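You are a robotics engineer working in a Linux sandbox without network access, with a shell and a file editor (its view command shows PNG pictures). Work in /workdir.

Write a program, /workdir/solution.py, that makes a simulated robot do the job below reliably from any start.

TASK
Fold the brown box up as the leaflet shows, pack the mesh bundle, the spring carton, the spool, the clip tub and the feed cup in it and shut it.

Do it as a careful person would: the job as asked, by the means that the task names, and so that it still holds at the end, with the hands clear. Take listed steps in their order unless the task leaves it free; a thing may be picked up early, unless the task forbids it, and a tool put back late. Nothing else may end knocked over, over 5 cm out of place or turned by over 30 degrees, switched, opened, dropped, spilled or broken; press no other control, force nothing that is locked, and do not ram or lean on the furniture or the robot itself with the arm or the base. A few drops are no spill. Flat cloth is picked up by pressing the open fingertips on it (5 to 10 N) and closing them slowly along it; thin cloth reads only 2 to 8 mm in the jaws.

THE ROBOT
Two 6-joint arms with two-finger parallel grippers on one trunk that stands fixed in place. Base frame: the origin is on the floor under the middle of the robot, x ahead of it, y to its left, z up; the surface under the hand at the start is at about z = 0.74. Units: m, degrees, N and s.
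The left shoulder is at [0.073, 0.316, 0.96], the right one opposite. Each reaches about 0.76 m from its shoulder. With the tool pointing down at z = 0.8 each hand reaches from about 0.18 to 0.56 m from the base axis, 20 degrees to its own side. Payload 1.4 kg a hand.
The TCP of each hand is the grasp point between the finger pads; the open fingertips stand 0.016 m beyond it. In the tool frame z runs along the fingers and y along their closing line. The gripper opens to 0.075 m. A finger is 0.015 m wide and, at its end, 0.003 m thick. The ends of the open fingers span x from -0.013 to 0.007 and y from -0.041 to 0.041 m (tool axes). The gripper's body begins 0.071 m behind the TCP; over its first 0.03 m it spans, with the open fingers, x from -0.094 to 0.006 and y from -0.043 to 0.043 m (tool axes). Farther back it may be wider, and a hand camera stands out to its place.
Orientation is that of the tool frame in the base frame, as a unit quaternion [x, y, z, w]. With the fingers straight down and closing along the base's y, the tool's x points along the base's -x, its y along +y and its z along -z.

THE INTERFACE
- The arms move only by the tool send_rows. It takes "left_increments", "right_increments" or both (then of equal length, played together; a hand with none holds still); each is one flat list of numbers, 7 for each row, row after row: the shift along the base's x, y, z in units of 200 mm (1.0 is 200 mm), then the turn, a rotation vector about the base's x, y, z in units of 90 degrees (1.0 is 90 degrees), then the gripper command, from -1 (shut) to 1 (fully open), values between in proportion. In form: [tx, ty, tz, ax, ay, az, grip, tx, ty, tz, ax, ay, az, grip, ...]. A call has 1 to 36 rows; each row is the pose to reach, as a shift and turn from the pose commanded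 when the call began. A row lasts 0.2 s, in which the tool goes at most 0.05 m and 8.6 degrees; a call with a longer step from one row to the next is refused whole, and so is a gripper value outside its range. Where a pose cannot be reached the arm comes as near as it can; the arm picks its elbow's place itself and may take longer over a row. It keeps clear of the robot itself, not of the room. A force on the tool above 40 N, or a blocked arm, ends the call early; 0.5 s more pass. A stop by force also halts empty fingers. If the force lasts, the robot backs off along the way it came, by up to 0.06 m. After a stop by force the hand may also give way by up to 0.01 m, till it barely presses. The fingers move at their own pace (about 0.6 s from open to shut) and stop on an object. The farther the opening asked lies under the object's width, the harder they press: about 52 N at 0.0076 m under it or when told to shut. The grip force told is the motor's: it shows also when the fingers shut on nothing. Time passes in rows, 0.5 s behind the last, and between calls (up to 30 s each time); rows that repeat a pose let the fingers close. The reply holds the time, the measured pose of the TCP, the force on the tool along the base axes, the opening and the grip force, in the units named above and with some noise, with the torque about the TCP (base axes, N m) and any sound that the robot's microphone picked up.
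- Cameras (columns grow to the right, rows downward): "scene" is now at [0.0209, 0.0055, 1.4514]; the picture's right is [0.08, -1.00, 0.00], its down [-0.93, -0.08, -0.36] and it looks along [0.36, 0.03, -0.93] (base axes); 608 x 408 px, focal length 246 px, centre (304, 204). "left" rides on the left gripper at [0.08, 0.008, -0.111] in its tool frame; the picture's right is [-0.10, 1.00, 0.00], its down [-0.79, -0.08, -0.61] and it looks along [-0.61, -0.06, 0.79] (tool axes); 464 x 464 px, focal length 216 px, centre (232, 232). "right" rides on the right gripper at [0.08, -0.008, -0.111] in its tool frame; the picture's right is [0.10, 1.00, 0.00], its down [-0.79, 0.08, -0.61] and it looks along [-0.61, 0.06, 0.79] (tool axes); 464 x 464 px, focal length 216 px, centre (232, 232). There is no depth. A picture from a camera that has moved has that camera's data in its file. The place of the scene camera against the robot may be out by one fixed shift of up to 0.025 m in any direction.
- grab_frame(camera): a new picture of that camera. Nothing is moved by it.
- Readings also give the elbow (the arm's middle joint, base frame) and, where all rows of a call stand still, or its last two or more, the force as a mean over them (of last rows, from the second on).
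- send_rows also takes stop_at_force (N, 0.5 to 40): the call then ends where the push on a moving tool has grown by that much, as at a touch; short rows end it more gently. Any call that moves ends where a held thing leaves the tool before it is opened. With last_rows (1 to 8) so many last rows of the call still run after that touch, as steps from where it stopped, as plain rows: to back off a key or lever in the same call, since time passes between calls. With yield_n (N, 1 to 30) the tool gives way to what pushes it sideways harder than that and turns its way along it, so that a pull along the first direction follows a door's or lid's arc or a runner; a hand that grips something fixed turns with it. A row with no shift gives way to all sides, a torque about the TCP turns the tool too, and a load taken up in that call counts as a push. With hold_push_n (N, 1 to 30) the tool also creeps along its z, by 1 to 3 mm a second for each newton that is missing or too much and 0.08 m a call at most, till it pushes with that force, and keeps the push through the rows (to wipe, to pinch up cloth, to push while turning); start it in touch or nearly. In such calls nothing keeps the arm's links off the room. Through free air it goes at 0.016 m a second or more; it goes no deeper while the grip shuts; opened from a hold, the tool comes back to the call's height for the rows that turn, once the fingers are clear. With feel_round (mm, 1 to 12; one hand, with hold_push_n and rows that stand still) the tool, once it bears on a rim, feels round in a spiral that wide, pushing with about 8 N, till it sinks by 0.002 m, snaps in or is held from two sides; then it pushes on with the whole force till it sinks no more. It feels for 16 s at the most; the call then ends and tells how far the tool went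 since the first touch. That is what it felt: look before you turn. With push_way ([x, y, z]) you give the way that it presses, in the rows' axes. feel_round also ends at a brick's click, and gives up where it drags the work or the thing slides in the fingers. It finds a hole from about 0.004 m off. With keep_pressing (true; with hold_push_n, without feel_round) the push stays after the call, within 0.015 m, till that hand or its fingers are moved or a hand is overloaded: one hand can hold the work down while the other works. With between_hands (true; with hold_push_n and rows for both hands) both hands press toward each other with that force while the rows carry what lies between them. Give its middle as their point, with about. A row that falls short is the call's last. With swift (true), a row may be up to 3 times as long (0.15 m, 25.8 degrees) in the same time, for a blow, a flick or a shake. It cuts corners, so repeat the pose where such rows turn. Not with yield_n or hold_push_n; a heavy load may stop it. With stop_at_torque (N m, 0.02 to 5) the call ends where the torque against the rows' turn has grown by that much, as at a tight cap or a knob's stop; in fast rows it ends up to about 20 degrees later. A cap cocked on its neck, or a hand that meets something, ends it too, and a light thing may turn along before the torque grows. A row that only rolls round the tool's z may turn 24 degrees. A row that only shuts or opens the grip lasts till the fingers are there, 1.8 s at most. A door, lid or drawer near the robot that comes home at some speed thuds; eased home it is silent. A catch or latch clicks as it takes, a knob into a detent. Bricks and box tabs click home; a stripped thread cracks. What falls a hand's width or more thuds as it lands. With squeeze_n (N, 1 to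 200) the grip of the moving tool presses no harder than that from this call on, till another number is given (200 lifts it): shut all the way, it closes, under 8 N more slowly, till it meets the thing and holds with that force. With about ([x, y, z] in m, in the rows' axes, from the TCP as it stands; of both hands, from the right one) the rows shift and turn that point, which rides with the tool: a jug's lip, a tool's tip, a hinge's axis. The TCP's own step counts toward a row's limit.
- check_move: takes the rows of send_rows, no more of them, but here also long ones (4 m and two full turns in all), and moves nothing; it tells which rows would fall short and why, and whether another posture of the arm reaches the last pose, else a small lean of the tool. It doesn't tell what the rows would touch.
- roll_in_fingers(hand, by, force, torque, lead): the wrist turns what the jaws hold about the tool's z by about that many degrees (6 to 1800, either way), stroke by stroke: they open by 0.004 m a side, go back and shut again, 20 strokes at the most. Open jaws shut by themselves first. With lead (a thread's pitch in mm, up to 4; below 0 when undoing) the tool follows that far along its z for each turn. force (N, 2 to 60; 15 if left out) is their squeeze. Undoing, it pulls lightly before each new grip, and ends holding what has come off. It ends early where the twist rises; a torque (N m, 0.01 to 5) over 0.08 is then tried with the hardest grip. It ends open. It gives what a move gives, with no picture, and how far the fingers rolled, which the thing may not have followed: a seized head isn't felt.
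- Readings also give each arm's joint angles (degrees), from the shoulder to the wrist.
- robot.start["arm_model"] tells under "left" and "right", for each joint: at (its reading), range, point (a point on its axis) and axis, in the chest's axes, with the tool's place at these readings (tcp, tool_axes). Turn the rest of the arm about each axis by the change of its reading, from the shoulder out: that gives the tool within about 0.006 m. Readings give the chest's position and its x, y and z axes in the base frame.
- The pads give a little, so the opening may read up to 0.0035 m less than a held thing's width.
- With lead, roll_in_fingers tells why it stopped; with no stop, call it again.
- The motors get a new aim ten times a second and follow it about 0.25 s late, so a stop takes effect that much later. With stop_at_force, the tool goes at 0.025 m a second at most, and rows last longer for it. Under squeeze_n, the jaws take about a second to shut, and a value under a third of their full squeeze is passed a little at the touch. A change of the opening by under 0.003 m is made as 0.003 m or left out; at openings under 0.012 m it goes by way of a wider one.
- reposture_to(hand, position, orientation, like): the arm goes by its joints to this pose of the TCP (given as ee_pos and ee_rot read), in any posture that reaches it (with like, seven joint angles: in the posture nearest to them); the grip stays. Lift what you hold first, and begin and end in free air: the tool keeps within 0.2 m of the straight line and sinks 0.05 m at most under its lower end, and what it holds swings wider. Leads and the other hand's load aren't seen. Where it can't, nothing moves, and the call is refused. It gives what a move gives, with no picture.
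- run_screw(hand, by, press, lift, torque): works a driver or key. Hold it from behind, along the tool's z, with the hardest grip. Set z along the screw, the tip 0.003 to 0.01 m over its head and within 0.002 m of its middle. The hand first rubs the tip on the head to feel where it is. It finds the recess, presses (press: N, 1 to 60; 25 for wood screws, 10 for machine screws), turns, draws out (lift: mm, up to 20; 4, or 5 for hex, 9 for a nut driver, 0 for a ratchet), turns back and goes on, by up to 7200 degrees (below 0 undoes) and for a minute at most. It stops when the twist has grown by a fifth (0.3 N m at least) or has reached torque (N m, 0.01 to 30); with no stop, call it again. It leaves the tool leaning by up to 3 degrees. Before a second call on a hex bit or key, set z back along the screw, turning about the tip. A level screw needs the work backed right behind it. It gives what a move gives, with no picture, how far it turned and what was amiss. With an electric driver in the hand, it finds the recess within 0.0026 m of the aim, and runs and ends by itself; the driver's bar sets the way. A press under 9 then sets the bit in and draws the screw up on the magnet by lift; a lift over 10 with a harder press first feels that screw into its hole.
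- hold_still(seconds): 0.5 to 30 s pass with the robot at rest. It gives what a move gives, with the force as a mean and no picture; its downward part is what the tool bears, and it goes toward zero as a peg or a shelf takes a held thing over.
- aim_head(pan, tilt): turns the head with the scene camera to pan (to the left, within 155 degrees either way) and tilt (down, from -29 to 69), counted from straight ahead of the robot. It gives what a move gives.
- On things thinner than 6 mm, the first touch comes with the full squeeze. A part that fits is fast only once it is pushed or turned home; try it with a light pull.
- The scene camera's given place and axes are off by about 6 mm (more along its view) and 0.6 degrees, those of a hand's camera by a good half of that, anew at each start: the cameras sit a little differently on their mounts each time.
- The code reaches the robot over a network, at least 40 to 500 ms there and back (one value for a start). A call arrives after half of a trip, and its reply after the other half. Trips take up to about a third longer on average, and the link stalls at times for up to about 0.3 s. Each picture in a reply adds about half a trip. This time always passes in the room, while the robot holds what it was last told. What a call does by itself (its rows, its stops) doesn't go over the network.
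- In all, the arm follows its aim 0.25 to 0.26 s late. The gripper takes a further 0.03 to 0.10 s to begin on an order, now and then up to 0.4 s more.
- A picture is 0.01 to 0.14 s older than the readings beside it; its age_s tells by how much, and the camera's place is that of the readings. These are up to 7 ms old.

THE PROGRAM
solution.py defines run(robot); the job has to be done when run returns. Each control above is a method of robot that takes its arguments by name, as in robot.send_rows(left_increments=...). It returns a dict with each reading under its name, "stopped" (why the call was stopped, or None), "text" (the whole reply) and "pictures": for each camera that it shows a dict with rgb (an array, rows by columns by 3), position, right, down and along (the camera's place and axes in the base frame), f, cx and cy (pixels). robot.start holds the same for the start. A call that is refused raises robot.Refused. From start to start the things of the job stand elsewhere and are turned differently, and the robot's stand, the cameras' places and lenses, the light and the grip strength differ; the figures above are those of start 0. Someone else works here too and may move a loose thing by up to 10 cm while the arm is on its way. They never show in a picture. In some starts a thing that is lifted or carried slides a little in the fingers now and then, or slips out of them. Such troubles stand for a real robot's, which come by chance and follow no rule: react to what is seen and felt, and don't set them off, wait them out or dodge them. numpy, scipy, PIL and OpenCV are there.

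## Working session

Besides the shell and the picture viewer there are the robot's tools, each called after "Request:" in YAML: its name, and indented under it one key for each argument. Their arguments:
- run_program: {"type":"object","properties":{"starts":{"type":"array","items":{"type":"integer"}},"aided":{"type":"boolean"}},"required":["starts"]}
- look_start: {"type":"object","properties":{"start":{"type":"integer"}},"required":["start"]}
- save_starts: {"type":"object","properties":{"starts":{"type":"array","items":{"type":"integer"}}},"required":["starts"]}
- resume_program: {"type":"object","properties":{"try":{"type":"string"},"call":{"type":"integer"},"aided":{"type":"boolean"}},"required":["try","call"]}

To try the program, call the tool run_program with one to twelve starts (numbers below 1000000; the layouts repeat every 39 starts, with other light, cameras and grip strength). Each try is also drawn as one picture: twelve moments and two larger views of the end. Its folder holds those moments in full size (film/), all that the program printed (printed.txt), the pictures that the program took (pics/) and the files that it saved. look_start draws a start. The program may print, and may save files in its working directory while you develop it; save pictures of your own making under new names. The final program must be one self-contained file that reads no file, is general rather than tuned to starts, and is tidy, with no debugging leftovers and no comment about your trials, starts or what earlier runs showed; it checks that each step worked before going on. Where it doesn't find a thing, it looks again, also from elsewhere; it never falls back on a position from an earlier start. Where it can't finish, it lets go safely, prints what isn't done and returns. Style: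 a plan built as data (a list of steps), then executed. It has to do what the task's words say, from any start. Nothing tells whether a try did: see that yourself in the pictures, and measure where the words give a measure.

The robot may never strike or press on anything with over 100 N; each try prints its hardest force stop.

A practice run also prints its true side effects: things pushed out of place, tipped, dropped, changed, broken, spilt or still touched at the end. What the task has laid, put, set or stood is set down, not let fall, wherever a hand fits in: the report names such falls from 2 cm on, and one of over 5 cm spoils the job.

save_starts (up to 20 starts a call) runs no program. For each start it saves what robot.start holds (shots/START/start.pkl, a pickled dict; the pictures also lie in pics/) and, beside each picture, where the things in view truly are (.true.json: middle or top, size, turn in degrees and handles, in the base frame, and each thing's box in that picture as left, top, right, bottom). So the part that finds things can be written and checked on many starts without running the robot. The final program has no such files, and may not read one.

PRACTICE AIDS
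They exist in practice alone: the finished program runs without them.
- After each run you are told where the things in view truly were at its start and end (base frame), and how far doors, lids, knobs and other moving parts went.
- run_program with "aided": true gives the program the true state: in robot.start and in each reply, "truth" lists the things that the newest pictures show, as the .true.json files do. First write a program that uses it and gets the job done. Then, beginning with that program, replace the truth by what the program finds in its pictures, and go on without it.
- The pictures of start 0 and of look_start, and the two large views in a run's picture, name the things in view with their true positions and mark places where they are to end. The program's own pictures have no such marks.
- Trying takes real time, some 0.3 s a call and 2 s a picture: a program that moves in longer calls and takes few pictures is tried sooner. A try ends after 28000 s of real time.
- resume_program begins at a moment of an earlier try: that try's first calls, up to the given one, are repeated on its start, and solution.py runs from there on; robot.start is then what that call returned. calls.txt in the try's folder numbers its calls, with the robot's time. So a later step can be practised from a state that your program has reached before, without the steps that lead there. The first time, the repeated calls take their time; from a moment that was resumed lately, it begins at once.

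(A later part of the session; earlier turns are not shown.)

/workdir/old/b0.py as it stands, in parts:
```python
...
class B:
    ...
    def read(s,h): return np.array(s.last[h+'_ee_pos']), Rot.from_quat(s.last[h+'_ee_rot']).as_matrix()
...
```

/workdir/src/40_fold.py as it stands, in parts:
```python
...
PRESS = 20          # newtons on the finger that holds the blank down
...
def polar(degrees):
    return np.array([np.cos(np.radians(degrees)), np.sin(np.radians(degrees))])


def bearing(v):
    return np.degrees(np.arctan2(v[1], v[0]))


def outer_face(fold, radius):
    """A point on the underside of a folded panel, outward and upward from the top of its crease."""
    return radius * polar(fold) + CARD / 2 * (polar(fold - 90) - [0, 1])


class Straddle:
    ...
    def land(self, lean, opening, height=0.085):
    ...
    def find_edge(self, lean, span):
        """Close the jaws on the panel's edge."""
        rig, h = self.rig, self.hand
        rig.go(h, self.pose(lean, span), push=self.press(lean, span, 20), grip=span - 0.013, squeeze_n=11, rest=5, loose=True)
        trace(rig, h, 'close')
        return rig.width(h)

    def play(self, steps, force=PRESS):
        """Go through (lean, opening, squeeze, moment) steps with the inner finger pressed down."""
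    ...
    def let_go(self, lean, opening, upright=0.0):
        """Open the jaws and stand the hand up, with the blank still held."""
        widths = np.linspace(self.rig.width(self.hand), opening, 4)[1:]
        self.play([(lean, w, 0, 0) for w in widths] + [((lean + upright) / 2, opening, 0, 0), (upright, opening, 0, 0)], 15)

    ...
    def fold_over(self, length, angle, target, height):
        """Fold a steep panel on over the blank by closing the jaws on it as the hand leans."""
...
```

```bash
cd /workdir && cat src/10_rig.py src/20_see.py
```

```text
# ---------------------------------------------------------------- calibration and motion

OFFSET = {'left': slice(0, 6), 'right': slice(12, 18)}      # joint offsets, radians
MOUNT = {'left': slice(6, 12), 'right': slice(18, 24), 'scene': slice(24, 30)}
BOX = slice(30, 33)                                         # x, y, yaw


def wrench(push):
    """Forces, filled up with zero torques where they have none."""
    push = np.asarray(push, float)
    return push if push.shape[-1] == 6 else np.concatenate([push, 0 * push], -1)


class Rig:
    """The robot, with a running estimate of its own errors and of the box's place."""

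    def __init__(self, robot):
        self.robot = robot
        self.arm = {h: Arm(robot.start, h) for h in HANDS}
        self.state = np.zeros(33 + len(HINGE))
        arm = [0.012] * 3 + [0.035] * 3 + [0.003] * 3 + [0.006] * 3
        self.cov = np.diag(np.square(arm + arm + [0.015] * 3 + [0.012] * 3 + [1, 1, 1] + [0.001] * len(HINGE)))
        self.q, self.play, self.read = {}, {h: np.zeros(6) for h in HANDS}, {}
        self.take(robot.start)
        self.aim = dict(self.read)
        self.lead = {h: np.zeros(6) for h in HANDS}
        self.goal = {h: self.tool(h) for h in HANDS}
        self.grip = {h: 0.075 for h in HANDS}
        self.push = {h: np.zeros(6) for h in HANDS}

    def take(self, reply):
        """Note the readings of a reply."""
        self.reply = reply
        for h in HANDS:
            self.read[h] = pose(reply[h + '_ee_pos'], Rotation.from_quat(reply[h + '_ee_rot']).as_matrix())
            q = self.arm[h].ik(self.read[h], np.array(reply[h + '_joint angles'])[JOINTS], 4)[0]
            self.play[h] = np.clip(self.play[h] - (q - self.q.get(h, q)), -PLAY, PLAY)
            self.q[h] = q
        return reply

    def error(self, h, q, state=None):
        """True joint angles minus read ones, backlash apart."""
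        return np.degrees((self.state if state is None else state)[OFFSET[h]]) + self.arm[h].sag(q)

    def tool(self, h, state=None):
        """Where the tool truly is."""
        return self.arm[h].fk(self.q[h] + self.play[h] + self.error(h, self.q[h], state))

    def force(self, h):
        return np.array(self.reply[h + '_ft_force'])

    def width(self, h):
        return self.reply[h + '_grip_width']

    def box(self, state=None):
        x, y, yaw = (self.state if state is None else state)[BOX]
        return pose([x, y, TABLE], turn(yaw * Z))

    def angle(self, name):
        return np.degrees(self.state[HINGE[name]])

    def camera(self, shot, state=None):
        """Where a picture was truly taken from."""
        state = self.state if state is None else state
        mount = nudged(np.eye(4), state[MOUNT[shot.name]])
        if shot.name == 'scene':
            return shot.given @ mount
        arm = self.arm[shot.name]
        true = arm.fk(shot.q + shot.play + self.error(shot.name, shot.q, state))
        return true @ inv(arm.fk(shot.q)) @ shot.given @ mount

    def update(self, residual, noise):
        """Kalman step; residual(state) should be zero, give or take the noise's covariance."""
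        state = self.state.copy()
        for _ in range(2):
            r = residual(state)
            H = np.array([(residual(state + 1e-5 * e) - r) / 1e-5 for e in np.eye(len(state))]).T
            S = H @ self.cov @ H.T + noise
            gain = np.linalg.solve(S, H @ self.cov).T
            surprise = r + H @ (self.state - state)
            state = self.state - gain @ surprise
        self.state, self.cov = state, self.cov - gain @ S @ gain.T
        return surprise @ np.linalg.solve(S, surprise)

    def look(self, name):
        return Shot(self, name, self.robot.grab_frame(camera=name)['pictures'][name])

    def send(self, aims, grips, loose=False, **options):
        """Play lists of aims (poses as the robot reads them), 36 rows a call. Tells why it stopped.
        With loose, it goes on when the robot finds that something has left the fingers."""
        aims, grips = {h: list(aims[h]) for h in aims}, {h: list(grips[h]) for h in aims}
        while any(aims.values()):
            rows = {h + '_increments': [float(v) for T, grip in zip(aims[h][:36], grips[h]) for v in np.r_[
                twist_to(self.aim[h], T) / np.repeat([0.2, np.pi / 2], 3), np.clip(grip / 0.0375 - 1, -1, 1)]] for h in aims}
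            reply = self.take(self.robot.send_rows(**rows, **options))
            stopped = reply['stopped'] or ('out of reach' if 'out of reach' in reply['text'] else None)
            row = re.search(r'row (\d+)', stopped or '')
            done = int(row.group(1)) - 1 if row else min(36, *map(len, aims.values())) - 1
            for h in aims:
                self.aim[h], self.grip[h] = self.read[h] if stopped else aims[h][done], grips[h][done]
            if stopped and not (loose and 'left the tool' in stopped):
                for h in aims:
                    self.goal[h], self.lead[h], self.push[h] = self.tool(h), np.zeros(6), np.zeros(6)
                return stopped
            for h in aims:
                back = [nudged(self.aim[h], k / 3 * twist_to(self.aim[h], aims[h][done])) for k in (1, 2, 3)] if stopped else []
                aims[h], grips[h] = back + aims[h][done + 1:], [grips[h][done]] * len(back) + grips[h][done + 1:]
        return None

    def follow(self, paths, grips=None, pushes=None, step=0.03, rest=1, lead=True, **options):
        """Take each hand through its list of true poses; the lists are played together."""
        paths = {h: [self.goal[h]] + list(path) for h, path in paths.items()}
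        grips = {h: np.broadcast_to((grips or {}).get(h, self.grip[h]), len(paths[h]) - 1) for h in paths}
        pushes = {h: np.vstack([self.push[h], np.broadcast_to(wrench((pushes or {}).get(h, np.zeros(3))), (len(paths[h]) - 1, 6))])
                  for h in paths}
        aims, widths = {h: [] for h in paths}, {h: [] for h in paths}
        q = {h: self.arm[h].ik(self.goal[h], self.q[h])[0] for h in paths}
        for k in range(len(next(iter(grips.values())))):
            moves = {h: twist_to(path[k], path[k + 1]) for h, path in paths.items()}
            count = max(max(np.linalg.norm(m[:3]) / step, np.linalg.norm(m[3:]) / min(0.115, 8 * step),
                            np.linalg.norm((pushes[h][k + 1] - pushes[h][k]) * [1, 1, 1, 5, 5, 5]) / 3) for h, m in moves.items())
            for share in np.linspace(0, 1, max(1, int(np.ceil(count))) + 1)[1:]:
                for h in paths:
                    new = self.arm[h].ik(nudged(paths[h][k], share * moves[h]), q[h])[0]
                    if lead:
                        self.lead[h] = np.clip(self.lead[h] + 3 * (new - q[h]) * FRICTION, -FRICTION - PLAY, FRICTION + PLAY)
                    q[h] = new
                    strain = self.arm[h].strain(new, pushes[h][k] + share * (pushes[h][k + 1] - pushes[h][k]))
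                    aims[h].append(self.arm[h].fk(new - self.error(h, new) + self.lead[h] + strain))
                    widths[h].append(grips[h][k])
        for h in paths:
            aims[h] += aims[h][-1:] * rest
            widths[h] += widths[h][-1:] * rest
            self.goal[h], self.push[h] = paths[h][-1], pushes[h][-1]
        return self.send(aims, widths, **options)

    def go(self, h, *path, grip=None, push=(0, 0, 0), **options):
        return self.follow({h: path}, None if grip is None else {h: grip}, {h: push}, **options)

    def travel(self, h, T, height=0.1, grip=None):
        """Go up to this height over the table, across, and down to T."""
        def raised(T):
            return shifted(T, max(0, TABLE + height - T[2, 3]) * Z)
        arm = self.arm[h]
        first, last = arm.ik(raised(self.goal[h]), self.q[h])[0], arm.solve(raised(T))[0]
        across = [raised(arm.fk(q)) for q in np.linspace(first, last, 2 + int(abs(last - first).max() / 5.5))]
        return self.go(h, *across, T, grip=grip, step=0.04)

    def force_along(self, h, path, grips, most=14):
        """Follow a path against a resistance, pushing harder wherever the hand falls behind."""
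        for T, grip in zip(path, np.broadcast_to(grips, len(path))):
            stopped = self.go(h, T, grip=grip, push=self.push[h], step=0.012)
            if stopped:
                return stopped
            J = self.arm[h].jacobian(self.q[h], TIP)[:3]
            miss = apply(self.goal[h], TIP) - apply(self.tool(h), TIP)
            force = self.push[h][:3] + 0.8 * np.linalg.solve(J / STIFFNESS @ J.T, miss)
            self.push[h] = wrench(force * min(1, most / np.linalg.norm(force)))
        return None

    def felt(self, h):
        """The force that the fingertips put on things, from how far the joints lag behind their aim."""
        arm = self.arm[h]
        lag = arm.ik(self.aim[h], self.q[h])[0] - self.q[h]
        J = np.degrees(arm.jacobian(self.q[h], TIP)[:3].T / STIFFNESS[:, None])
        return np.linalg.lstsq(J / FRICTION[:, None], lag / FRICTION, rcond=None)[0]

    def settle(self, h, within=0.001, rounds=3):
        """Work off what friction has left of the way to the goal."""
        arm = self.arm[h]
        for _ in range(rounds):
            miss = twist_to(self.tool(h), self.goal[h])
            if np.linalg.norm(miss[:3]) < within:
                break
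            J = np.radians(arm.jacobian(self.q[h])) * np.array([1, 1, 1, 0.05, 0.05, 0.05])[:, None]
            need = np.linalg.solve(J.T @ J + 1e-7 * np.eye(6), J.T @ (miss * [1, 1, 1, 0.05, 0.05, 0.05]))
            aim = arm.ik(self.aim[h], self.q[h])[0]
            ahead = aim - self.q[h]
            slack = np.where(ahead * need < 0, -ahead + np.sign(need) * 0.6 * FRICTION, 0) * (abs(need) > 0.12)
            aim = aim + np.clip(need, -1.2, 1.2) + slack
            true = arm.ik(self.goal[h], self.q[h])[0]
            self.lead[h] = aim - true + self.error(h, true)
            self.send({h: [arm.fk(aim)] * 2}, {h: [self.grip[h]] * 2})
        return twist_to(self.tool(h), self.goal[h])[:3]


# ---------------------------------------------------------------- seeing the blank

OUTLINE = MM * np.array([
    (0, -176.6), (33, -176.6), (35, -179.5), (65, -179.5), (67, -176.6), (86.2, -176.6), (88.9, -138.8),
    (94.7, -138.2), (122.8, -138.2), (133, -118.1), (132.9, -83.4), (134.7, -83.4), (134.7, 83.8), (132.8, 83.8),
    (132.8, 114.4), (122.7, 134.6), (95.2, 134.6), (87.1, 136), (98, 139.9), (107.8, 150), (114.9, 160.9),
    (122, 175), (122, 272.7), (87.2, 286.3), (81.6, 294.3), (70.5, 327.4), (0, 327.4)])


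class Shot:
    """A picture and the readings that go with it."""

    def __init__(self, rig, name, picture):
        self.name, self.rgb = name, picture['rgb']
        self.f, self.centre = picture['f'], np.array([picture['cx'], picture['cy']]) - 0.5
        self.given = pose(picture['position'], axes(picture['along'], picture['right']))
        if name in HANDS:
            self.q, self.play, self.width = rig.q[name], rig.play[name], rig.width(name)
        soft = cv2.GaussianBlur(self.rgb.astype('f4'), (0, 0), 0.7) + 4
        self.warmth = (soft[..., 0] - soft[..., 2]) / (soft[..., 0] + soft[..., 2])
        self.light = soft.mean(2)

    def project(self, camera, points):
        local = apply(inv(camera), points)
        return self.centre + self.f * local[..., :2] / np.maximum(local[..., 2:], 1e-3)

    def sample(self, image, pixels, outside=np.nan):
        return map_coordinates(image, [pixels[..., 1], pixels[..., 0]], order=1, cval=outside)


def outline_samples():
    points, normals = [], []
    for a, b in zip(OUTLINE[:-1], OUTLINE[1:]):
        length = np.linalg.norm(b - a)
        if length > 0.012:
            d = (b - a) / length
            for t in np.arange(0.003, length - 0.0029, 0.004):
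                for s in (1, -1):
                    points.append([s * (a + t * d)[0], (a + t * d)[1], 0.003])
                    normals.append([s * d[1], -d[0], 0])
    return np.array(points), np.array(normals)


def match_blank(shot, camera, centre, yaws, reach):
    """The blank's pose within reach of centre that best covers the card-coloured ground."""
    cell = 0.004
    half = int((reach + 0.38) / cell)
    grid = np.stack(np.meshgrid(*[np.arange(-half, half + 1) * cell] * 2, indexing='ij'), -1)
    pixels = shot.project(camera, np.concatenate([grid + centre[:2], np.full(grid.shape[:2] + (1,), TABLE)], -1))
    warmth, light = shot.sample(shot.warmth, pixels), shot.sample(shot.light, pixels, 0)
    card = (warmth > 0.13) & (warmth < 0.5)
    if card.sum() < 200:
        return None, 0
    ground = np.where(card, 1, np.where((warmth < 0.13) & (light > 0.45 * np.median(light[card])), -1, 0)).astype('f4')
    size, best = int(0.38 / cell), (0, None)
    shape = np.vstack([OUTLINE, OUTLINE[::-1] * [-1, 1]])
    for yaw in yaws:
        inside = np.zeros((2 * size + 1,) * 2, 'u1')
        corners = (shape @ turn(yaw * Z)[:2, :2].T / cell + size)[:, ::-1]
        cv2.fillPoly(inside, [np.round(corners * 16).astype('i4')], 1, shift=4)
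        score = cv2.matchTemplate(ground, (2.0 * inside - cv2.dilate(inside, np.ones((17, 17)))).astype('f4'), cv2.TM_CCORR)
        if score.max() > best[0]:
            place = (np.array(np.unravel_index(score.argmax(), score.shape)) - half + size) * cell + centre[:2]
            best = score.max(), np.r_[place, yaw]
    return best[1], best[0] * cell ** 2


def fit_blank(shot, camera, radii=(16, 10, 6, 4, 3, 3)):
    """Refine a camera's pose in the box frame on the flat blank's edge."""
    top, normals = outline_samples()
    first, prior = camera, np.diag([0.015 ** -2] * 3 + [0.05 ** -2] * 3)
    for radius in radii:
        points = top.copy()
        points[((camera[:3, 3] - top) * normals).sum(1) > 0, 2] = 0
        pixels = shot.project(camera, points)
        along = shot.project(camera, points + cross(normals, Z) * MM) - pixels
        across = np.c_[along[:, 1], -along[:, 0]] / np.linalg.norm(along, axis=1)[:, None]
        across *= np.sign(((shot.project(camera, points + normals * MM) - pixels) * across).sum(1))[:, None]
        steps = np.arange(-radius - 3, radius + 3.1, 0.5)
        line = pixels[:, None] + steps[None, :, None] * across[:, None]
        warmth, light = shot.sample(shot.warmth, line), shot.sample(shot.light, line, 0)
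        edge = np.where((warmth[:, :-12] > 0.12) & (warmth[:, 12:] < 0.1) & (light[:, 12:] > 0.42 * light[:, :-12]),
                        warmth[:, 4:-8] - warmth[:, 8:-4], 0)
        k = np.clip((edge * (1 - 0.3 * abs(steps[6:-6]) / radius)).argmax(1), 1, edge.shape[1] - 2)
        a, peak, b = (edge[np.arange(len(k)), k + d] for d in (-1, 0, 1))
        target = (pixels * across).sum(1) + steps[6:-6][k] + 0.5 * np.clip(0.5 * (a - b) / (a - 2 * peak + b - 1e-9), -1, 1)

        def misses(T):
            return (shot.project(T, points) * across).sum(1) - target
        for _ in range(4):
            miss = misses(camera)
            J = np.array([(misses(nudged(camera, 1e-5 * e)) - miss) / 1e-5 for e in np.eye(6)]).T
            weight = (peak > 0.06) / (1 + (miss / max(0.6, radius / 6)) ** 2) / max(1, radius / 4) ** 2
            info = J.T @ (J * weight[:, None]) + prior
            camera = nudged(camera, -np.linalg.solve(info, J.T @ (weight * miss) + prior @ twist_to(first, camera)))
    return camera, np.linalg.inv(info), int(((peak > 0.06) & (abs(miss) < 1)).sum())


def sight_blank(rig, name, coarse=False):
    """Take a picture of the flat blank and learn from it."""
    shot = rig.look(name)
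    camera, box = rig.camera(shot), rig.state[BOX]
    if coarse:
        box, _ = match_blank(shot, camera, box, box[2] + np.radians(np.arange(-9, 10, 1.5)), 0.08)
        if box is None:
            return 0
    seen, cov, count = fit_blank(shot, inv(pose([*box[:2], TABLE], turn(box[2] * Z))) @ camera)
    if count >= 90:
        rig.update(lambda s: twist_to(seen, inv(rig.box(s)) @ rig.camera(shot, s)),
                   cov + np.diag([0.0005 ** 2] * 3 + [0.002 ** 2] * 3))
    return count
```

```bash
cd /workdir && cat src/40_fold.py src/dev.py e.py mk.sh l.sh; ls runs | tail -40
```

```text
# ---------------------------------------------------------------- folding

PRESS = 20          # newtons on the finger that holds the blank down
STEEP = 32          # degrees from which closing jaws fold a panel on instead of jamming it


def polar(degrees):
    return np.array([np.cos(np.radians(degrees)), np.sin(np.radians(degrees))])


def bearing(v):
    return np.degrees(np.arctan2(v[1], v[0]))


def outer_face(fold, radius):
    """A point on the underside of a folded panel, outward and upward from the top of its crease."""
    return radius * polar(fold) + CARD / 2 * (polar(fold - 90) - [0, 1])


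class Straddle:
    """One hand astride a crease that lies on the table: its inner finger holds the blank down
    while its outer finger works the panel."""

    def __init__(self, rig, name, along=0.0):
        self.rig = rig
        panel, box = PANELS[name], rig.box()
        self.out, self.axis = box[:3, :3] @ panel.out, box[:3, :3] @ panel.axis
        self.anchor = apply(box, panel.crease * [1, 1, 0]) + along * self.axis + 0.002 * Z
        choices = []
        for self.hand in HANDS:
            for self.way in (1, -1):
                room = rig.arm[self.hand].room([self.pose(lean, 0.045) for lean in (0, 20, 40)])
                choices.append((room, self.hand, self.way))
        self.room, self.hand, self.way = max(choices)

    def pose(self, lean, opening, height=0.0):
        """The hand leaning inward, with its inner fingertip over the anchor."""
        tilt = rot(self.axis, lean)
        R = tilt @ axes(-Z, self.way * self.axis)
        return pose(self.anchor + height * Z + opening / 2 * tilt @ self.out - R @ TIP, R)

    def press(self, lean, opening, force, moment=0.0):
        lever = -opening / 2 * rot(self.axis, lean) @ self.out
        return np.r_[-force * Z, np.cross(lever, -force * Z) + moment * self.axis]

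    def land(self, lean, opening, height=0.085):
        rig, h = self.rig, self.hand
        if height < 0.03:
            rig.go(h, shifted(rig.goal[h], 0.007 * Z))
        rig.travel(h, self.pose(lean, opening, 0.007), height, opening)
        rig.settle(h)
        rig.go(h, *[self.pose(lean, opening)] * 2, push=[np.zeros(6), self.press(lean, opening, 18)], step=0.004)
        trace(rig, h, 'land')

    def find_edge(self, lean, span):
        """Close the jaws on the panel's edge."""
        rig, h = self.rig, self.hand
        rig.go(h, self.pose(lean, span), push=self.press(lean, span, 20), grip=span - 0.013, squeeze_n=11, rest=5, loose=True)
        trace(rig, h, 'close')
        return rig.width(h)

    def play(self, steps, force=PRESS):
        """Go through (lean, opening, squeeze, moment) steps with the inner finger pressed down."""
        for k in range(0, len(steps), CHUNK):
            part = steps[k:k + CHUNK]
            stopped = self.rig.go(self.hand, *[self.pose(*s[:2]) for s in part], grip=[s[1] - s[2] for s in part],
                                  push=[self.press(s[0], s[1], force, s[3]) for s in part], step=0.02, rest=2,
                                  loose=True, squeeze_n=200)
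            trace(self.rig, self.hand, np.round(np.multiply(part[-1], [1, 1000, 1000, 100])))
            if stopped:
                return stopped

    def let_go(self, lean, opening, upright=0.0):
        """Open the jaws and stand the hand up, with the blank still held."""
        widths = np.linspace(self.rig.width(self.hand), opening, 4)[1:]
        self.play([(lean, w, 0, 0) for w in widths] + [((lean + upright) / 2, opening, 0, 0), (upright, opening, 0, 0)], 15)

    def leave(self):
        rig, h = self.rig, self.hand
        rig.go(h, rig.goal[h], shifted(rig.goal[h], 0.01 * Z), shifted(rig.goal[h], 0.075 * Z))
        trace(rig, h, 'leave')

    def rock(self, length, angle):
        """Pinch the panel between edge and crease and rock the hand till the panel stays steep."""
        rig, h = self.rig, self.hand
        first, wide, height = -np.degrees(0.0023 / (length + 0.006)), length + 0.018, 0.085
        most = max([30] + [lean for lean in (35, 40, 45) if rig.arm[h].room([self.pose(lean, length)]) > 8])
        self.anchor -= 0.0075 * self.out
        for _ in range(8):
            self.land(0.75 * first, wide, height)
            edge = outer_face(angle - first, length)[0]
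            span = self.find_edge(first, edge + 0.006)
            if height > 0.02 and not 0.003 < span - edge < 0.01:
                self.let_go(first, wide, first)
                self.anchor += np.clip(span - edge - 0.006, -0.008, 0.008) * self.out
                height = 0.021
                continue
            last, height = min(most, 18 + 4 * angle), 0.009
            self.play([(lean, span, 0.0045, 0.15 * (lean > first)) for lean in np.r_[first, np.linspace(first, last, 8)]], 25)
            self.let_go(last, wide, 0.75 * first)
            angle = rest_after(angle + last + 7) if angle > 3 else 4.5
            log('   guess', angle)
            if angle >= STEEP:
                break
        self.anchor += 0.0075 * self.out
        return angle

    def fold_over(self, length, angle, target, height):
        """Fold a steep panel on over the blank by closing the jaws on it as the hand leans."""
        edge = outer_face(angle, length)
        inside = min(0.067 - edge[0], length + 0.006)
        self.anchor -= inside * self.out
        self.land(-1, 0.075, height)
        inside = np.clip(self.find_edge(-1, inside + edge[0]) - edge[0], inside - 0.003, inside + 0.003)
        steps = []
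        for lean in np.arange(0, 34, 3):
            ahead = np.degrees(np.arcsin(min(1, (inside * polar(lean)[1] + edge[1] - 0.0001 * lean) / length)))
            steps.append((lean, (outer_face(lean + ahead, length) + [inside, 0]) @ polar(lean), max(0, 0.0025 - 0.0001 * lean), 0.15))
            if ahead > 47:
                break
        start, radius = lean + ahead, 0.58 * length
        leans = [lean, min(36, bearing(outer_face(125, radius) + [inside, 0]))]
        for fold in np.linspace(start, target, 14)[1:]:
            tip = outer_face(fold, radius) + [inside, 0]
            lean = np.interp(fold, [start, 115], leans) if fold < 125 else min(36, bearing(tip))
            if fold - lean < 90:
                opening = (outer_face(fold, length) + [inside, 0]) @ polar(lean)
            else:
                opening = tip @ polar(fold - 90) / (polar(lean) @ polar(fold - 90))
            steps.append((lean, opening, 0.001, 0.1))
        for k in range(0, len(steps), 4): self.play(steps[k:k + 4])
        self.let_go(max(lean, 20), min(0.075, inside + 0.6 * length))


CHUNK = 20


def fold_panel(rig, name, target):
    grip, length, angle = Straddle(rig, name), PANELS[name].length, rig.angle(name)
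    log(name, grip.hand, grip.way, grip.room)
    height = 0.085
    if angle < STEEP:
        angle, height = grip.rock(length, angle), 0.009
    if angle > STEEP - 3:
        grip.fold_over(length, angle, target, height)
    grip.leave()


import pickle, sys, os, time
np.set_printoptions(precision=1, suppress=True, linewidth=200)
_LOG = open('log.txt', 'w')
def log(*a):
    print(*a, file=_LOG, flush=True)
class Counted:
    def __init__(s, robot, n=0): s._r = robot; s.n = n; s.start = robot.start; s.Refused = robot.Refused
    def __getattr__(s, k):
        f = getattr(s._r, k)
        def g(**kw):
            s.n += 1
            r = f(**kw); s.truth = r.get('truth', getattr(s, 'truth', []))
            extra = [l for l in r['text'].split('\n') if not l.startswith(('left_', 'right_', 'chest', 'head', 'time_s', 'stops so far', 'left joints allow', 'right joints allow'))]
            if extra and k != 'grab_frame': log('   !', s.n, k, str(extra)[:200], '|', str(r.get('stopped'))[:40])
            return r
        return g
def save(rig, tag, extra=None):
    r = rig.robot; rig.robot = None
    pickle.dump(({k: v for k, v in rig.__dict__.items() if k not in ('arm',)}, {h: a.__dict__ for h, a in rig.arm.items()}, r.n, extra), open(f'cp_{tag}.pkl', 'wb')); rig.robot = r
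    log('CHECKPOINT', tag, 'call', r.n)
def load(robot, path):
    import glob
    d, arms, n, extra = pickle.load(open(sorted(glob.glob('/workdir/runs/' + path))[-1], 'rb'))
    rig = Rig.__new__(Rig); rig.__dict__.update(d); rig.robot = Counted(robot, n); rig.arm = {}
    for h in HANDS:
        rig.arm[h] = Arm.__new__(Arm); rig.arm[h].__dict__.update(arms[h])
    rig.extra = extra
    if len(rig.state) == 33:
        n = len(HINGE); rig.state = np.r_[rig.state, np.zeros(n)]; c = np.eye(33 + n) * 1e-6; c[:33, :33] = rig.cov; rig.cov = c
    rig.push = {h: wrench(getattr(rig, 'push', {}).get(h, np.zeros(3))) for h in HANDS}
    return rig
def truth(rig, pic=True):
    if pic: rig.look('scene')
    T = {t['name'].replace('brown box ', ''): t for t in rig.robot.truth}
    b = T.get('brown box', {})
    return str((b.get('centre'), b.get('yaw'), b.get('tilt'))) + ' ' + ' '.join(f"{k}={t['now']:.0f}" for k, t in sorted(T.items()) if 'now' in t and abs(t['now']) > 0.6)
def park(rig):
    rig.follow({h: [pose([0.25, 0.36 * SIDE[h], 0.97], DOWN)] for h in HANDS})
def calibrate(rig):
    park(rig)
    shot = rig.look('scene')
    box, score = match_blank(shot, rig.camera(shot), np.array([0.42, 0.05]), np.radians(np.r_[-50:51:3, 130:231:3]), 0.3)
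    rig.state[BOX] = box
    log('match', box[:2] * 1000, np.degrees(box[2]), score, sight_blank(rig, 'scene'))
    c = rig.box()[:3, 3]
    for h in HANDS:
        s = SIDE[h]; first = True
        for dp, yaw, lean in [((-.04, .06, .15), 45, (0, -10)), ((-.03, .02, .08), 90, (-20, 0)), ((-.05, -.04, .07), 10, (-25, 0)), ((0, 0, .07), 50, (10, -25)), ((-.05, .05, .06), 110, (0, 0))]:
            T = pose(c + np.array(dp) * [1, s, 1], turn(np.radians([lean[0] * s, lean[1], 0])) @ rot(Z, -s * yaw) @ DOWN)
            q, e = rig.arm[h].ik(T, rig.q[h])
            rig.go(h, rig.arm[h].fk(q)); n = sight_blank(rig, h, first); first = first and n < 90
            log(h, round(e, 4), n, rig.state[BOX][:2] * 1000, np.degrees(rig.state[32]).round(2), np.degrees(rig.state[OFFSET[h]]), rig.state[MOUNT[h]][:3] * 1000)
        rig.go(h, shifted(rig.goal[h], 0.06 * Z), pose([0.25, 0.36 * s, 0.97], DOWN))
def at(B, p, R, point=TIP):
    """tool pose with its point at p (box frame, mm), R in the world"""
    return pose(apply(B, np.array(p) * MM) - R @ point, R)
def tipin(rig, h, point=TIP):
    return apply(inv(rig.box()) @ rig.tool(h), point) * 1000

def true_state(rig):
    T = {t['name'].replace('brown box ', ''): t for t in rig.robot.truth}
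    a, b = [], []
    for k in ('front wall', 'back wall', 'left side', 'right side'):
        if k in T: a.append(PANELS[k].crease[:2]); b.append(T[k]['pivot'][:2])
    P = None
    if 'brown box' in T:
        a.append([0, 0]); b.append(T['brown box']['centre'][:2]); a = np.array(a) @ [1, 1j]; b = np.array(b) @ [1, 1j]
        yaw = np.angle(((b - b.mean()) * np.conj(a - a.mean())).sum() + 0.01 * np.exp(1j * np.radians(T['brown box']['yaw'])))
        c = b.mean() - a.mean() * np.exp(1j * yaw); P = pose([c.real, c.imag, TABLE], turn(yaw * Z))
    return P, {k: t['now'] for k, t in T.items() if 'now' in t}
def aided_observe(rig):
    rig.look('scene'); P, ang = true_state(rig)
    if P is not None:
        if not hasattr(rig, 'gauge'): rig.gauge = rig.box() @ inv(P)
        P = rig.gauge @ P; rig.state[BOX] = P[0, 3], P[1, 3], np.arctan2(P[1, 0], P[0, 0])
    for k, v in ang.items(): rig.state[HINGE[k]] = np.radians(v)
def brief(rig):
    P, ang = true_state(rig)
    return ('' if P is None else f'box {P[0,3]*1000:.0f} {P[1,3]*1000:.0f} {np.degrees(np.arctan2(P[1,0],P[0,0])):.1f} ') + ' '.join(f"{''.join(w[0] for w in k.split()).upper()}={v:.0f}" for k, v in sorted(ang.items()) if abs(v) > 1.5)
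def trace(rig, h, tag=''):
    g = rig.width(h); T = inv(rig.box()) @ rig.tool(h)
    P, _ = true_state(rig)
    if P is not None and hasattr(rig, 'gauge'): T = inv(rig.gauge @ P) @ rig.tool(h)
    a, b = (apply(T, TIP + [0, s * g / 2, 0]) * 1000 for s in (1, -1))
    log(' ', tag, h[0], a, b, 'g', round(g * 1000, 1), rig.reply[h + '_grasp_force'], 'roll', round(np.degrees(np.arcsin(T[2, 1])), 1), 'F', np.round(rig.box()[:3, :3].T @ rig.force(h)).astype(int), brief(rig))
def run(robot):
    rig = load(robot,'027*/cp_park.pkl'); aided_observe(rig)
    for name,t in (('right lid wing',165),('lid flap',170),('left side',134)):
        fold_panel(rig,name,t); park(rig); aided_observe(rig); save(rig,name.replace(' ',''))
        if rig.angle(name)<60: return
#!/bin/bash
cd /workdir; cat src/[0-9]*.py src/dev.py $1 > solution.py; python3 -m py_compile solution.py
#!/bin/bash
cd /workdir; for d in $(ls -d runs/${1:-$(ls runs | tail -1 | cut -c1-3)}*); do echo "== $d"; cat $d/log.txt; done
003_start5
004_start0
004_start1
005_start25
006_start25
007_start25
008_start25
009_start25
010_start25
011_start25
012_start25
013_start25
014_start25
015_start25
016_start25
017_start25
018_start25
019_start25
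020_start25
021_start25
022_start25
023_start25
024_start25
025_start25
026_start25
027_start25
028_start25
029_start25
030_start25
031_start25
032_start25
033_start25
034_start25
```

View /workdir/start0/pics/000_scene.png

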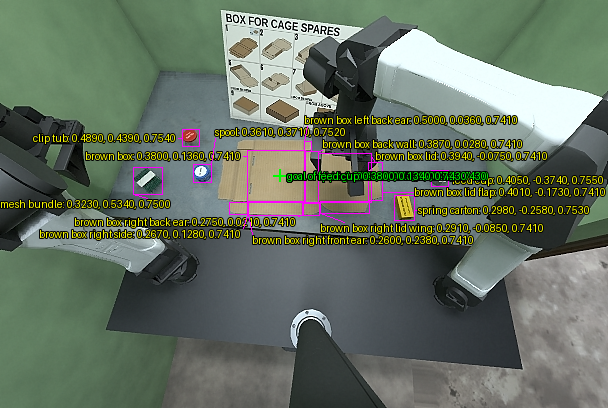

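```bash
cd /workdir && ./l.sh | tail -50; ls runs/034_start25 runs/034_start25/film; ls pics; cat m.py
```

```text
== runs/034_start25
right lid wing right -1 3.848776669057301
  land r [132.9 214.5  -1.3] [ 79.9 214.1   0.8] g 53.1 0.3 roll -2.3 F [ 1  2 20] box 401 144 -179.9 RS=73
  close r [121.9 213.8  -1.7] [ 81.3 213.5   0.3] g 40.6 10.4 roll -2.9 F [ 1  0 22] box 400 144 -179.7 RS=73
  [18. 41.  4. 15.] r [114.5 214.8   9.6] [ 81.4 214.5  -1.4] g 34.9 0.1 roll 18.3 F [ 2  1 24] box 400 144 -179.7 RS=73
  [-2. 53.  0.  0.] r [135.7 213.2   0.1] [ 82.9 213.6   1.2] g 52.8 0.0 roll -1.2 F [-1 -2 16] box 400 144 -179.7 RS=73
   guess 4.5
  land r [134.5 215.2  -1. ] [ 81.8 215.2   0.8] g 52.8 0.1 roll -1.9 F [ 2  0 22] box 400 144 -179.7 RS=73
  close r [121.6 215.5  -1.7] [ 82.2 215.4   0.2] g 39.4 14.1 roll -2.7 F [ 2 -1 21] box 400 144 -179.9 RS=73
  [30. 39.  4. 15.] r [111.  216.9  15.6] [ 79.3 216.4  -2.5] g 36.5 6.6 roll 29.8 F [ 4  2 25] box 400 144 -179.9 RLW=39 RS=73
  [-2. 53.  0.  0.] r [135.6 214.8  -0.3] [ 82.5 215.1   1. ] g 53.1 0.0 roll -1.4 F [-1 -1 15] box 400 144 -179.9 RLW=15 RS=73
   guess 18.605
  land r [132.6 215.1  -1.3] [ 79.5 214.6   0.8] g 53.1 0.5 roll -2.3 F [ 2  1 21] box 400 144 -179.9 RLW=15 RS=73
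  close r [120.7 214.8  -1.4] [ 80.8 214.5   0.4] g 40.0 14.4 roll -2.6 F [ 2  0 22] box 399 145 -179.7 RLW=15 RS=73
  [30. 40.  4. 15.] r [109.7 216.2  14.9] [ 78.5 215.6  -2.6] g 35.8 0.3 roll 29.4 F [ 5  3 24] box 399 145 -179.7 RLW=54 RS=73
  [-2. 53.  0.  0.] r [134.8 214.   -0.4] [ 81.4 214.5   1. ] g 53.4 0.1 roll -1.4 F [-1 -2 14] box 399 145 -179.7 RLW=24 RS=73
   guess 27.20905
  land r [133.6 214.2  -1.2] [ 80.3 214.2   1. ] g 53.4 0.3 roll -2.3 F [ 0  0 21] box 399 145 -179.7 RLW=24 RS=73
  close r [118.  214.5  -1.3] [ 80.2 214.2   0.5] g 37.8 11.6 roll -2.8 F [ 1 -2 22] box 399 145 -179.8 RLW=24 RS=73
  [30. 38.  4. 15.] r [108.  216.1  13.5] [ 79.7 215.7  -2.7] g 32.6 0.0 roll 29.8 F [ 4  2 23] box 399 145 -179.8 RLW=62 RS=73
  [-2. 53.  0.  0.] r [135.7 213.9  -0.1] [ 82.6 214.2   1.1] g 53.1 0.1 roll -1.3 F [-1 -2 16] box 399 145 -179.8 RLW=29 RS=73
   guess 32.4575205
  land r [123.8 213.3  -0.6] [ 48.9 213.5   0.2] g 74.9 0.0 roll -0.6 F [ 1  0 19] box 399 145 -179.8 RLW=29 RS=73
  close r [117.8 212.8  -0.9] [ 50.  213.   -0.2] g 67.8 11.9 roll -0.5 F [ 2  1 21] box 398 145 -179.7 RLW=29 RS=73
  [ 9. 66.  2. 15.] r [112.3 213.7   9. ] [ 49.1 213.5  -0.7] g 64.0 1.1 roll 8.8 F [ 2  1 19] box 398 145 -179.7 RLW=49 RS=73
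  [20. 57.  1. 10.] r [102.9 214.   17.7] [ 49.9 213.8  -1.4] g 56.3 0.0 roll 19.8 F [ 4  0 20] box 398 145 -179.7 RLW=68 RS=73
  [28. 42.  1. 10.] r [104.1 214.   17.6] [ 68.8 214.6  -2.4] g 40.6 0.1 roll 29.5 F [ 5  1 19] box 404 148 -178.2 RLW=69 RS=73
  [30. 28.  1. 10.] r [109.  214.4  14.2] [ 83.8 215.4  -2.4] g 30.1 14.5 roll 33.4 F [-2 -3 19] box 408 150 -176.9 RLW=60 RS=73
  [16. 19.  1. 10.] r [108.4 214.6  12.9] [ 87.9 215.2   5.3] g 21.8 22.2 roll 20.5 F [-1 -3 19] box 409 150 -176.9 RLW=54 RS=73
  [ 0. 58.  0.  0.] r [143.4 208.9   3.2] [ 85.4 212.9   0.3] g 58.2 0.1 roll 2.9 F [-1 -3 15] box 410 151 -176.2 RLW=35 RS=73
  leave r [134.2 212.3  74.8] [ 75.8 216.4  74.7] g 58.6 0.1 roll 0.1 F [-1 -1 -2] box 410 151 -176.0 RLW=35 RS=73
CHECKPOINT rightlidwing call 111
runs/034_start25:
calls.txt
cp_rightlidwing.pkl
film
film.png
log.txt
pics
printed.txt
solution.py

runs/034_start25/film:
00_111s.png
01_115s.png
02_121s.png
03_137s.png
04_146s.png
05_154s.png
06_163s.png
07_174s.png
08_184s.png
09_205s.png
10_209s.png
11_209s.png
m.png
#!/usr/bin/env python3
"""m.py RUN cols scale name... : montage of a run's pictures (hand pictures turned 180)"""
import sys,glob,cv2,numpy as np
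run=sorted(glob.glob(f'/workdir/runs/{sys.argv[1]}*'))[-1]; cols=int(sys.argv[2]); sc=float(sys.argv[3])
fs=[]
for n in sys.argv[4:]:
    crop=None
    if '@' in n: n,c=n.split('@'); crop=[int(x) for x in c.split(',')]
    fs+=[(f,crop) for f in sorted(glob.glob(f'{run}/pics/{n}*.png')) or sorted(glob.glob(f'{run}/{n}*.png')) or sorted(glob.glob(f'{run}/{n}*.jpg'))]
ims=[]
for f,c in fs:
    im=cv2.imread(f)
    if im.shape[:2]==(464,464): im=im[::-1,::-1]
    if c: im=im[c[1]:c[3],c[0]:c[2]]
    im=cv2.resize(im,None,fx=sc,fy=sc,interpolation=cv2.INTER_CUBIC if sc>1 else cv2.INTER_AREA)
    cv2.putText(im,f.split('/')[-1][:-4],(3,14),0,0.5,(0,255,255),1); ims.append(im)
H=max(i.shape[0] for i in ims);W=max(i.shape[1] for i in ims)
o=np.zeros((H*(-(-len(ims)//cols)),W*min(cols,len(ims)),3),np.uint8)
for k,i in enumerate(ims): o[H*(k//cols):H*(k//cols)+i.shape[0],W*(k%cols):W*(k%cols)+i.shape[1]]=i
cv2.imwrite('/workdir/pics/m.png',o);print(o.shape)
```

```bash
cd /workdir && python3 - <<'E'
s=open('src/40_fold.py').read()
a=s.index('    def fold_over('); b=s.index('CHUNK = 20')
s=s[:a]+'''    def fold_over(self, length, angle, target, height):
        """Fold a raised panel on over the blank by closing the jaws on it as the hand leans."""
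        rig, h = self.rig, self.hand
        edge = outer_face(angle, length)
        inside = min(0.067 - edge[0], length + 0.006)
        self.anchor -= inside * self.out
        self.land(-1, 0.075, height)
        inside = np.clip(self.find_edge(-1, inside + edge[0]) - edge[0], inside - 0.003, inside + 0.003)
        radius = 0.62 * length
        upright = outer_face(100, radius) + [inside, 0]
        steps = []
        for lean in np.linspace(0, bearing(upright), 12):
            ahead = np.degrees(np.arcsin(min(1, (inside * polar(lean)[1] + edge[1]) / length)))
            steps.append((lean, max(np.hypot(*upright), (outer_face(lean + ahead, length) + [inside, 0]) @ polar(lean))))
        for k in range(0, 12, 3):
            self.play([(lean, w, w - np.hypot(*upright), 0.12) for lean, w in steps[k:k + 3]], 22, SQ)
        tips = [outer_face(fold, radius) + [inside, 0] for fold in np.linspace(100, target, 7)[1:]]
        for k in range(0, 6, 2):
            self.play([(min(38, bearing(tip)), np.hypot(*tip), 0.001, 0.1) for tip in tips[k:k + 2]], 22, 14)
        self.let_go(max(bearing(tips[-1]), 20), min(0.075, inside + 0.6 * length))


SQ = 10
'''+s[b:]
s=s.replace('def play(self, steps, force=PRESS):','def play(self, steps, force=PRESS, squeeze=200):').replace('loose=True, squeeze_n=200)','loose=True, squeeze_n=squeeze)')
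s=s.replace('STEEP = 32 ','STEEP = 15 ')
open('src/40_fold.py','w').write(s)
E
./mk.sh e.py
```

```text
(no output)
```

Request:
resume_program:
  try: "027_start25"
  call: 65
  aided: true

```text
start 25: the program ran to its end; ended at 183 s after 32 calls; force stops 3, the hardest at 44 N; side effects: none; picture: runs/035_start25/film.png
truly, at the start (base frame, m): brown box middle [0.378, 0.141, 0.741], turned -178.0 degrees; mesh bundle middle [0.301, 0.398, 0.75], turned -98.0 degrees; brown box inside top [0.379, 0.139, 0.743], turned -178.0 degrees; spring carton middle [0.365, -0.343, 0.753], turned -99.0 degrees; spool middle [0.402, 0.428, 0.752], turned 62.0 degrees; clip tub middle [0.54, 0.387, 0.754], turned -44.0 degrees; feed cup middle [0.518, -0.258, 0.755], turned 28.0 degrees; brown box wall top middle [0.375, 0.274, 0.741], turned to -0.0 degrees (shut 90.0, open 0.0); brown box inner wall middle [0.374, 0.299, 0.741], turned to 0.0 degrees (shut 90.0, open 0.0); brown box front wall middle [0.376, 0.249, 0.741], turned to -0.0 degrees (shut 90.0, open 0.0); brown box right front ear middle [0.263, 0.248, 0.741], turned to -0.0 degrees (shut 90.0, open 0.0); brown box right side middle [0.265, 0.138, 0.741], turned to 0.0 degrees (shut 90.0, open 0.0); brown box left front ear middle [0.488, 0.254, 0.741], turned to -0.0 degrees (shut 90.0, open 0.0); brown box left side middle [0.492, 0.144, 0.741], turned to 0.0 degrees (shut 90.0, open 0.0); brown box lid flap middle [0.387, -0.169, 0.741], turned to 0.0 degrees (shut 90.0, open 0.0); brown box back wall middle [0.381, 0.033, 0.741], turned to -0.0 degrees (shut 90.0, open 0.0)
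truly, at the end (base frame, m): brown box middle [0.426, 0.159, 0.742], turned -179.0 degrees; mesh bundle middle [0.301, 0.398, 0.75], turned -98.0 degrees; brown box inside top [0.426, 0.158, 0.743], turned -179.0 degrees; spring carton middle [0.365, -0.343, 0.753], turned -99.0 degrees; spool middle [0.402, 0.428, 0.752], turned 62.0 degrees; clip tub middle [0.54, 0.387, 0.754], turned -44.0 degrees; feed cup middle [0.518, -0.258, 0.755], turned 28.0 degrees; brown box right front ear middle [0.326, 0.268, 0.762], turned to -0.5 degrees (shut 90.0, open 0.0); brown box inner wall middle [0.424, 0.317, 0.742], turned to -0.0 degrees (shut 90.0, open 0.0); brown box wall top middle [0.424, 0.292, 0.742], turned to -0.0 degrees (shut 90.0, open 0.0); brown box right side middle [0.328, 0.158, 0.762], turned to 73.0 degrees (shut 90.0, open 0.0); brown box front wall middle [0.424, 0.268, 0.742], turned to 0.1 degrees (shut 90.0, open 0.0); brown box lid flap middle [0.43, -0.15, 0.742], turned to 0.9 degrees (shut 90.0, open 0.0); brown box right lid wing middle [0.326, -0.056, 0.745], turned to 13.5 degrees (shut 90.0, open 0.0); brown box left front ear middle [0.537, 0.271, 0.742], turned to 0.1 degrees (shut 90.0, open 0.0); brown box right back ear middle [0.33, 0.05, 0.762], turned to -0.5 degrees (shut 90.0, open 0.0)
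truly, parts that move: brown box wall top turns from 90 (shut) to 0 (open) degrees: -0 at the start, -0 to -0 on the way, -0 at the end; brown box inner wall turns from 90 (shut) to 0 (open) degrees: 0 at the start, 0 to 0 on the way, -0 at the end; brown box front wall turns from 90 (shut) to 0 (open) degrees: -0 at the start, -0 to 0.1 on the way, 0.1 at the end; brown box right front ear turns from 90 (shut) to 0 (open) degrees: -0 at the start, -0.5 to -0 on the way, -0.5 at the end; brown box right side turns from 90 (shut) to 0 (open) degrees: 0 at the start, 0 to 73.4 on the way, 73 at the end; brown box left front ear turns from 90 (shut) to 0 (open) degrees: -0 at the start, -0 to 0.1 on the way, 0.1 at the end; brown box left side turns from 90 (shut) to 0 (open) degrees: 0 at the start, 0 to 0.3 on the way, 0.3 at the end; brown box lid flap turns from 90 (shut) to 0 (open) degrees: 0 at the start, 0 to 0.9 on the way, 0.9 at the end
```

```bash
cd /workdir && ./l.sh | tail -n +10
```

```text
  [30. 42.  4. 15.] r [110.8 214.8  16.3] [ 77.6 214.3  -2.5] g 38.1 6.0 roll 29.5 F [ 4  1 23] box 399 144 -179.8 RLW=41 RS=73
  [-2. 53.  0.  0.] r [133.6 212.3  -0.6] [ 80.8 212.5   0.9] g 52.8 0.0 roll -1.6 F [-1 -3 14] box 399 144 -179.8 RLW=16 RS=73
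   guess 18.605
  land r [129.6 215.6  -0. ] [ 54.7 215.5   0.4] g 74.9 0.1 roll -0.3 F [ 0  0 19] box 399 144 -179.8 RLW=16 RS=73
  close r [120.6 215.1  -0.6] [ 55.  215.1  -0. ] g 65.6 13.9 roll -0.5 F [ 2  1 21] box 398 145 -179.7 RLW=16 RS=73
   ! 87 send_rows ['stopped in row 5 (right hand): the force on the tool passed its limit at 40 N (the readings are from after the stop); the commanded pose is now the measured one'] | stopped in row 5 (right hand): the force
  [ 6. 65. 29. 12.] r [120.2 215.4   9.7] [ 60.4 216.    2.8] g 60.2 0.1 roll 6.5 F [0 0 1] box 400 144 -179.1 RLW=18 RS=73
  [16. 62. 26. 12.] r [118.3 211.7  10.4] [ 84.  212.5  -1. ] g 36.2 6.4 roll 18.4 F [ 2  1 21] box 402 146 -178.0 RLW=27 RS=73
  [25. 57. 21. 12.] r [114.6 212.3  14.3] [ 83.2 213.1  -2.1] g 35.5 4.3 roll 27.5 F [ 4  2 20] box 402 146 -178.0 RLW=37 RS=73
  [34. 50. 14. 12.] r [109.8 213.2  18.5] [ 81.9 214.4  -3.3] g 35.5 0.0 roll 37.9 F [-4 -2 19] box 402 146 -178.0 RLW=18 RS=73
   ! 91 send_rows ['stopped in row 3 (right hand): the force on the tool passed its limit at 44 N (the readings are from after the stop); the commanded pose is now the measured one'] | stopped in row 3 (right hand): the force
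  [38. 28.  1. 10.] r [105.6 215.7  15.8] [ 86.7 217.1   0.2] g 24.6 0.0 roll 39.6 F [-6 -5  1] box 414 152 -179.2 RLW=18 RS=73
   ! 92 send_rows ['stopped in row 9 (right hand): the force on the tool passed its limit at 41 N (the readings are from after the stop); the commanded pose is now the measured one'] | stopped in row 9 (right hand): the force
  [38. 20.  1. 10.] r [106.2 214.6  14.1] [ 87.7 216.1  -0.1] g 23.4 0.0 roll 37.5 F [ 0 -2  0] box 426 159 -179.1 RLW=18 RS=73
  [26. 13.  1. 10.] r [ 95.3 218.6   1.8] [ 86.2 218.4  -2.8] g 10.2 0.2 roll 26.8 F [-3 -3 22] box 426 159 -179.1 RLW=15 RS=73
  [ 0. 53.  0.  0.] r [140.9 228.2   1.1] [ 88.1 227.6   0.3] g 52.8 0.0 roll 1.0 F [ 1 -2 18] box 426 159 -179.1 RLW=14 RS=73
  leave r [135.5 230.2  69.4] [ 82.4 229.2  69.7] g 53.1 0.1 roll -0.3 F [ 0 -1 -3] box 426 159 -179.1 RLW=14 RS=73
CHECKPOINT rightlidwing call 97
```

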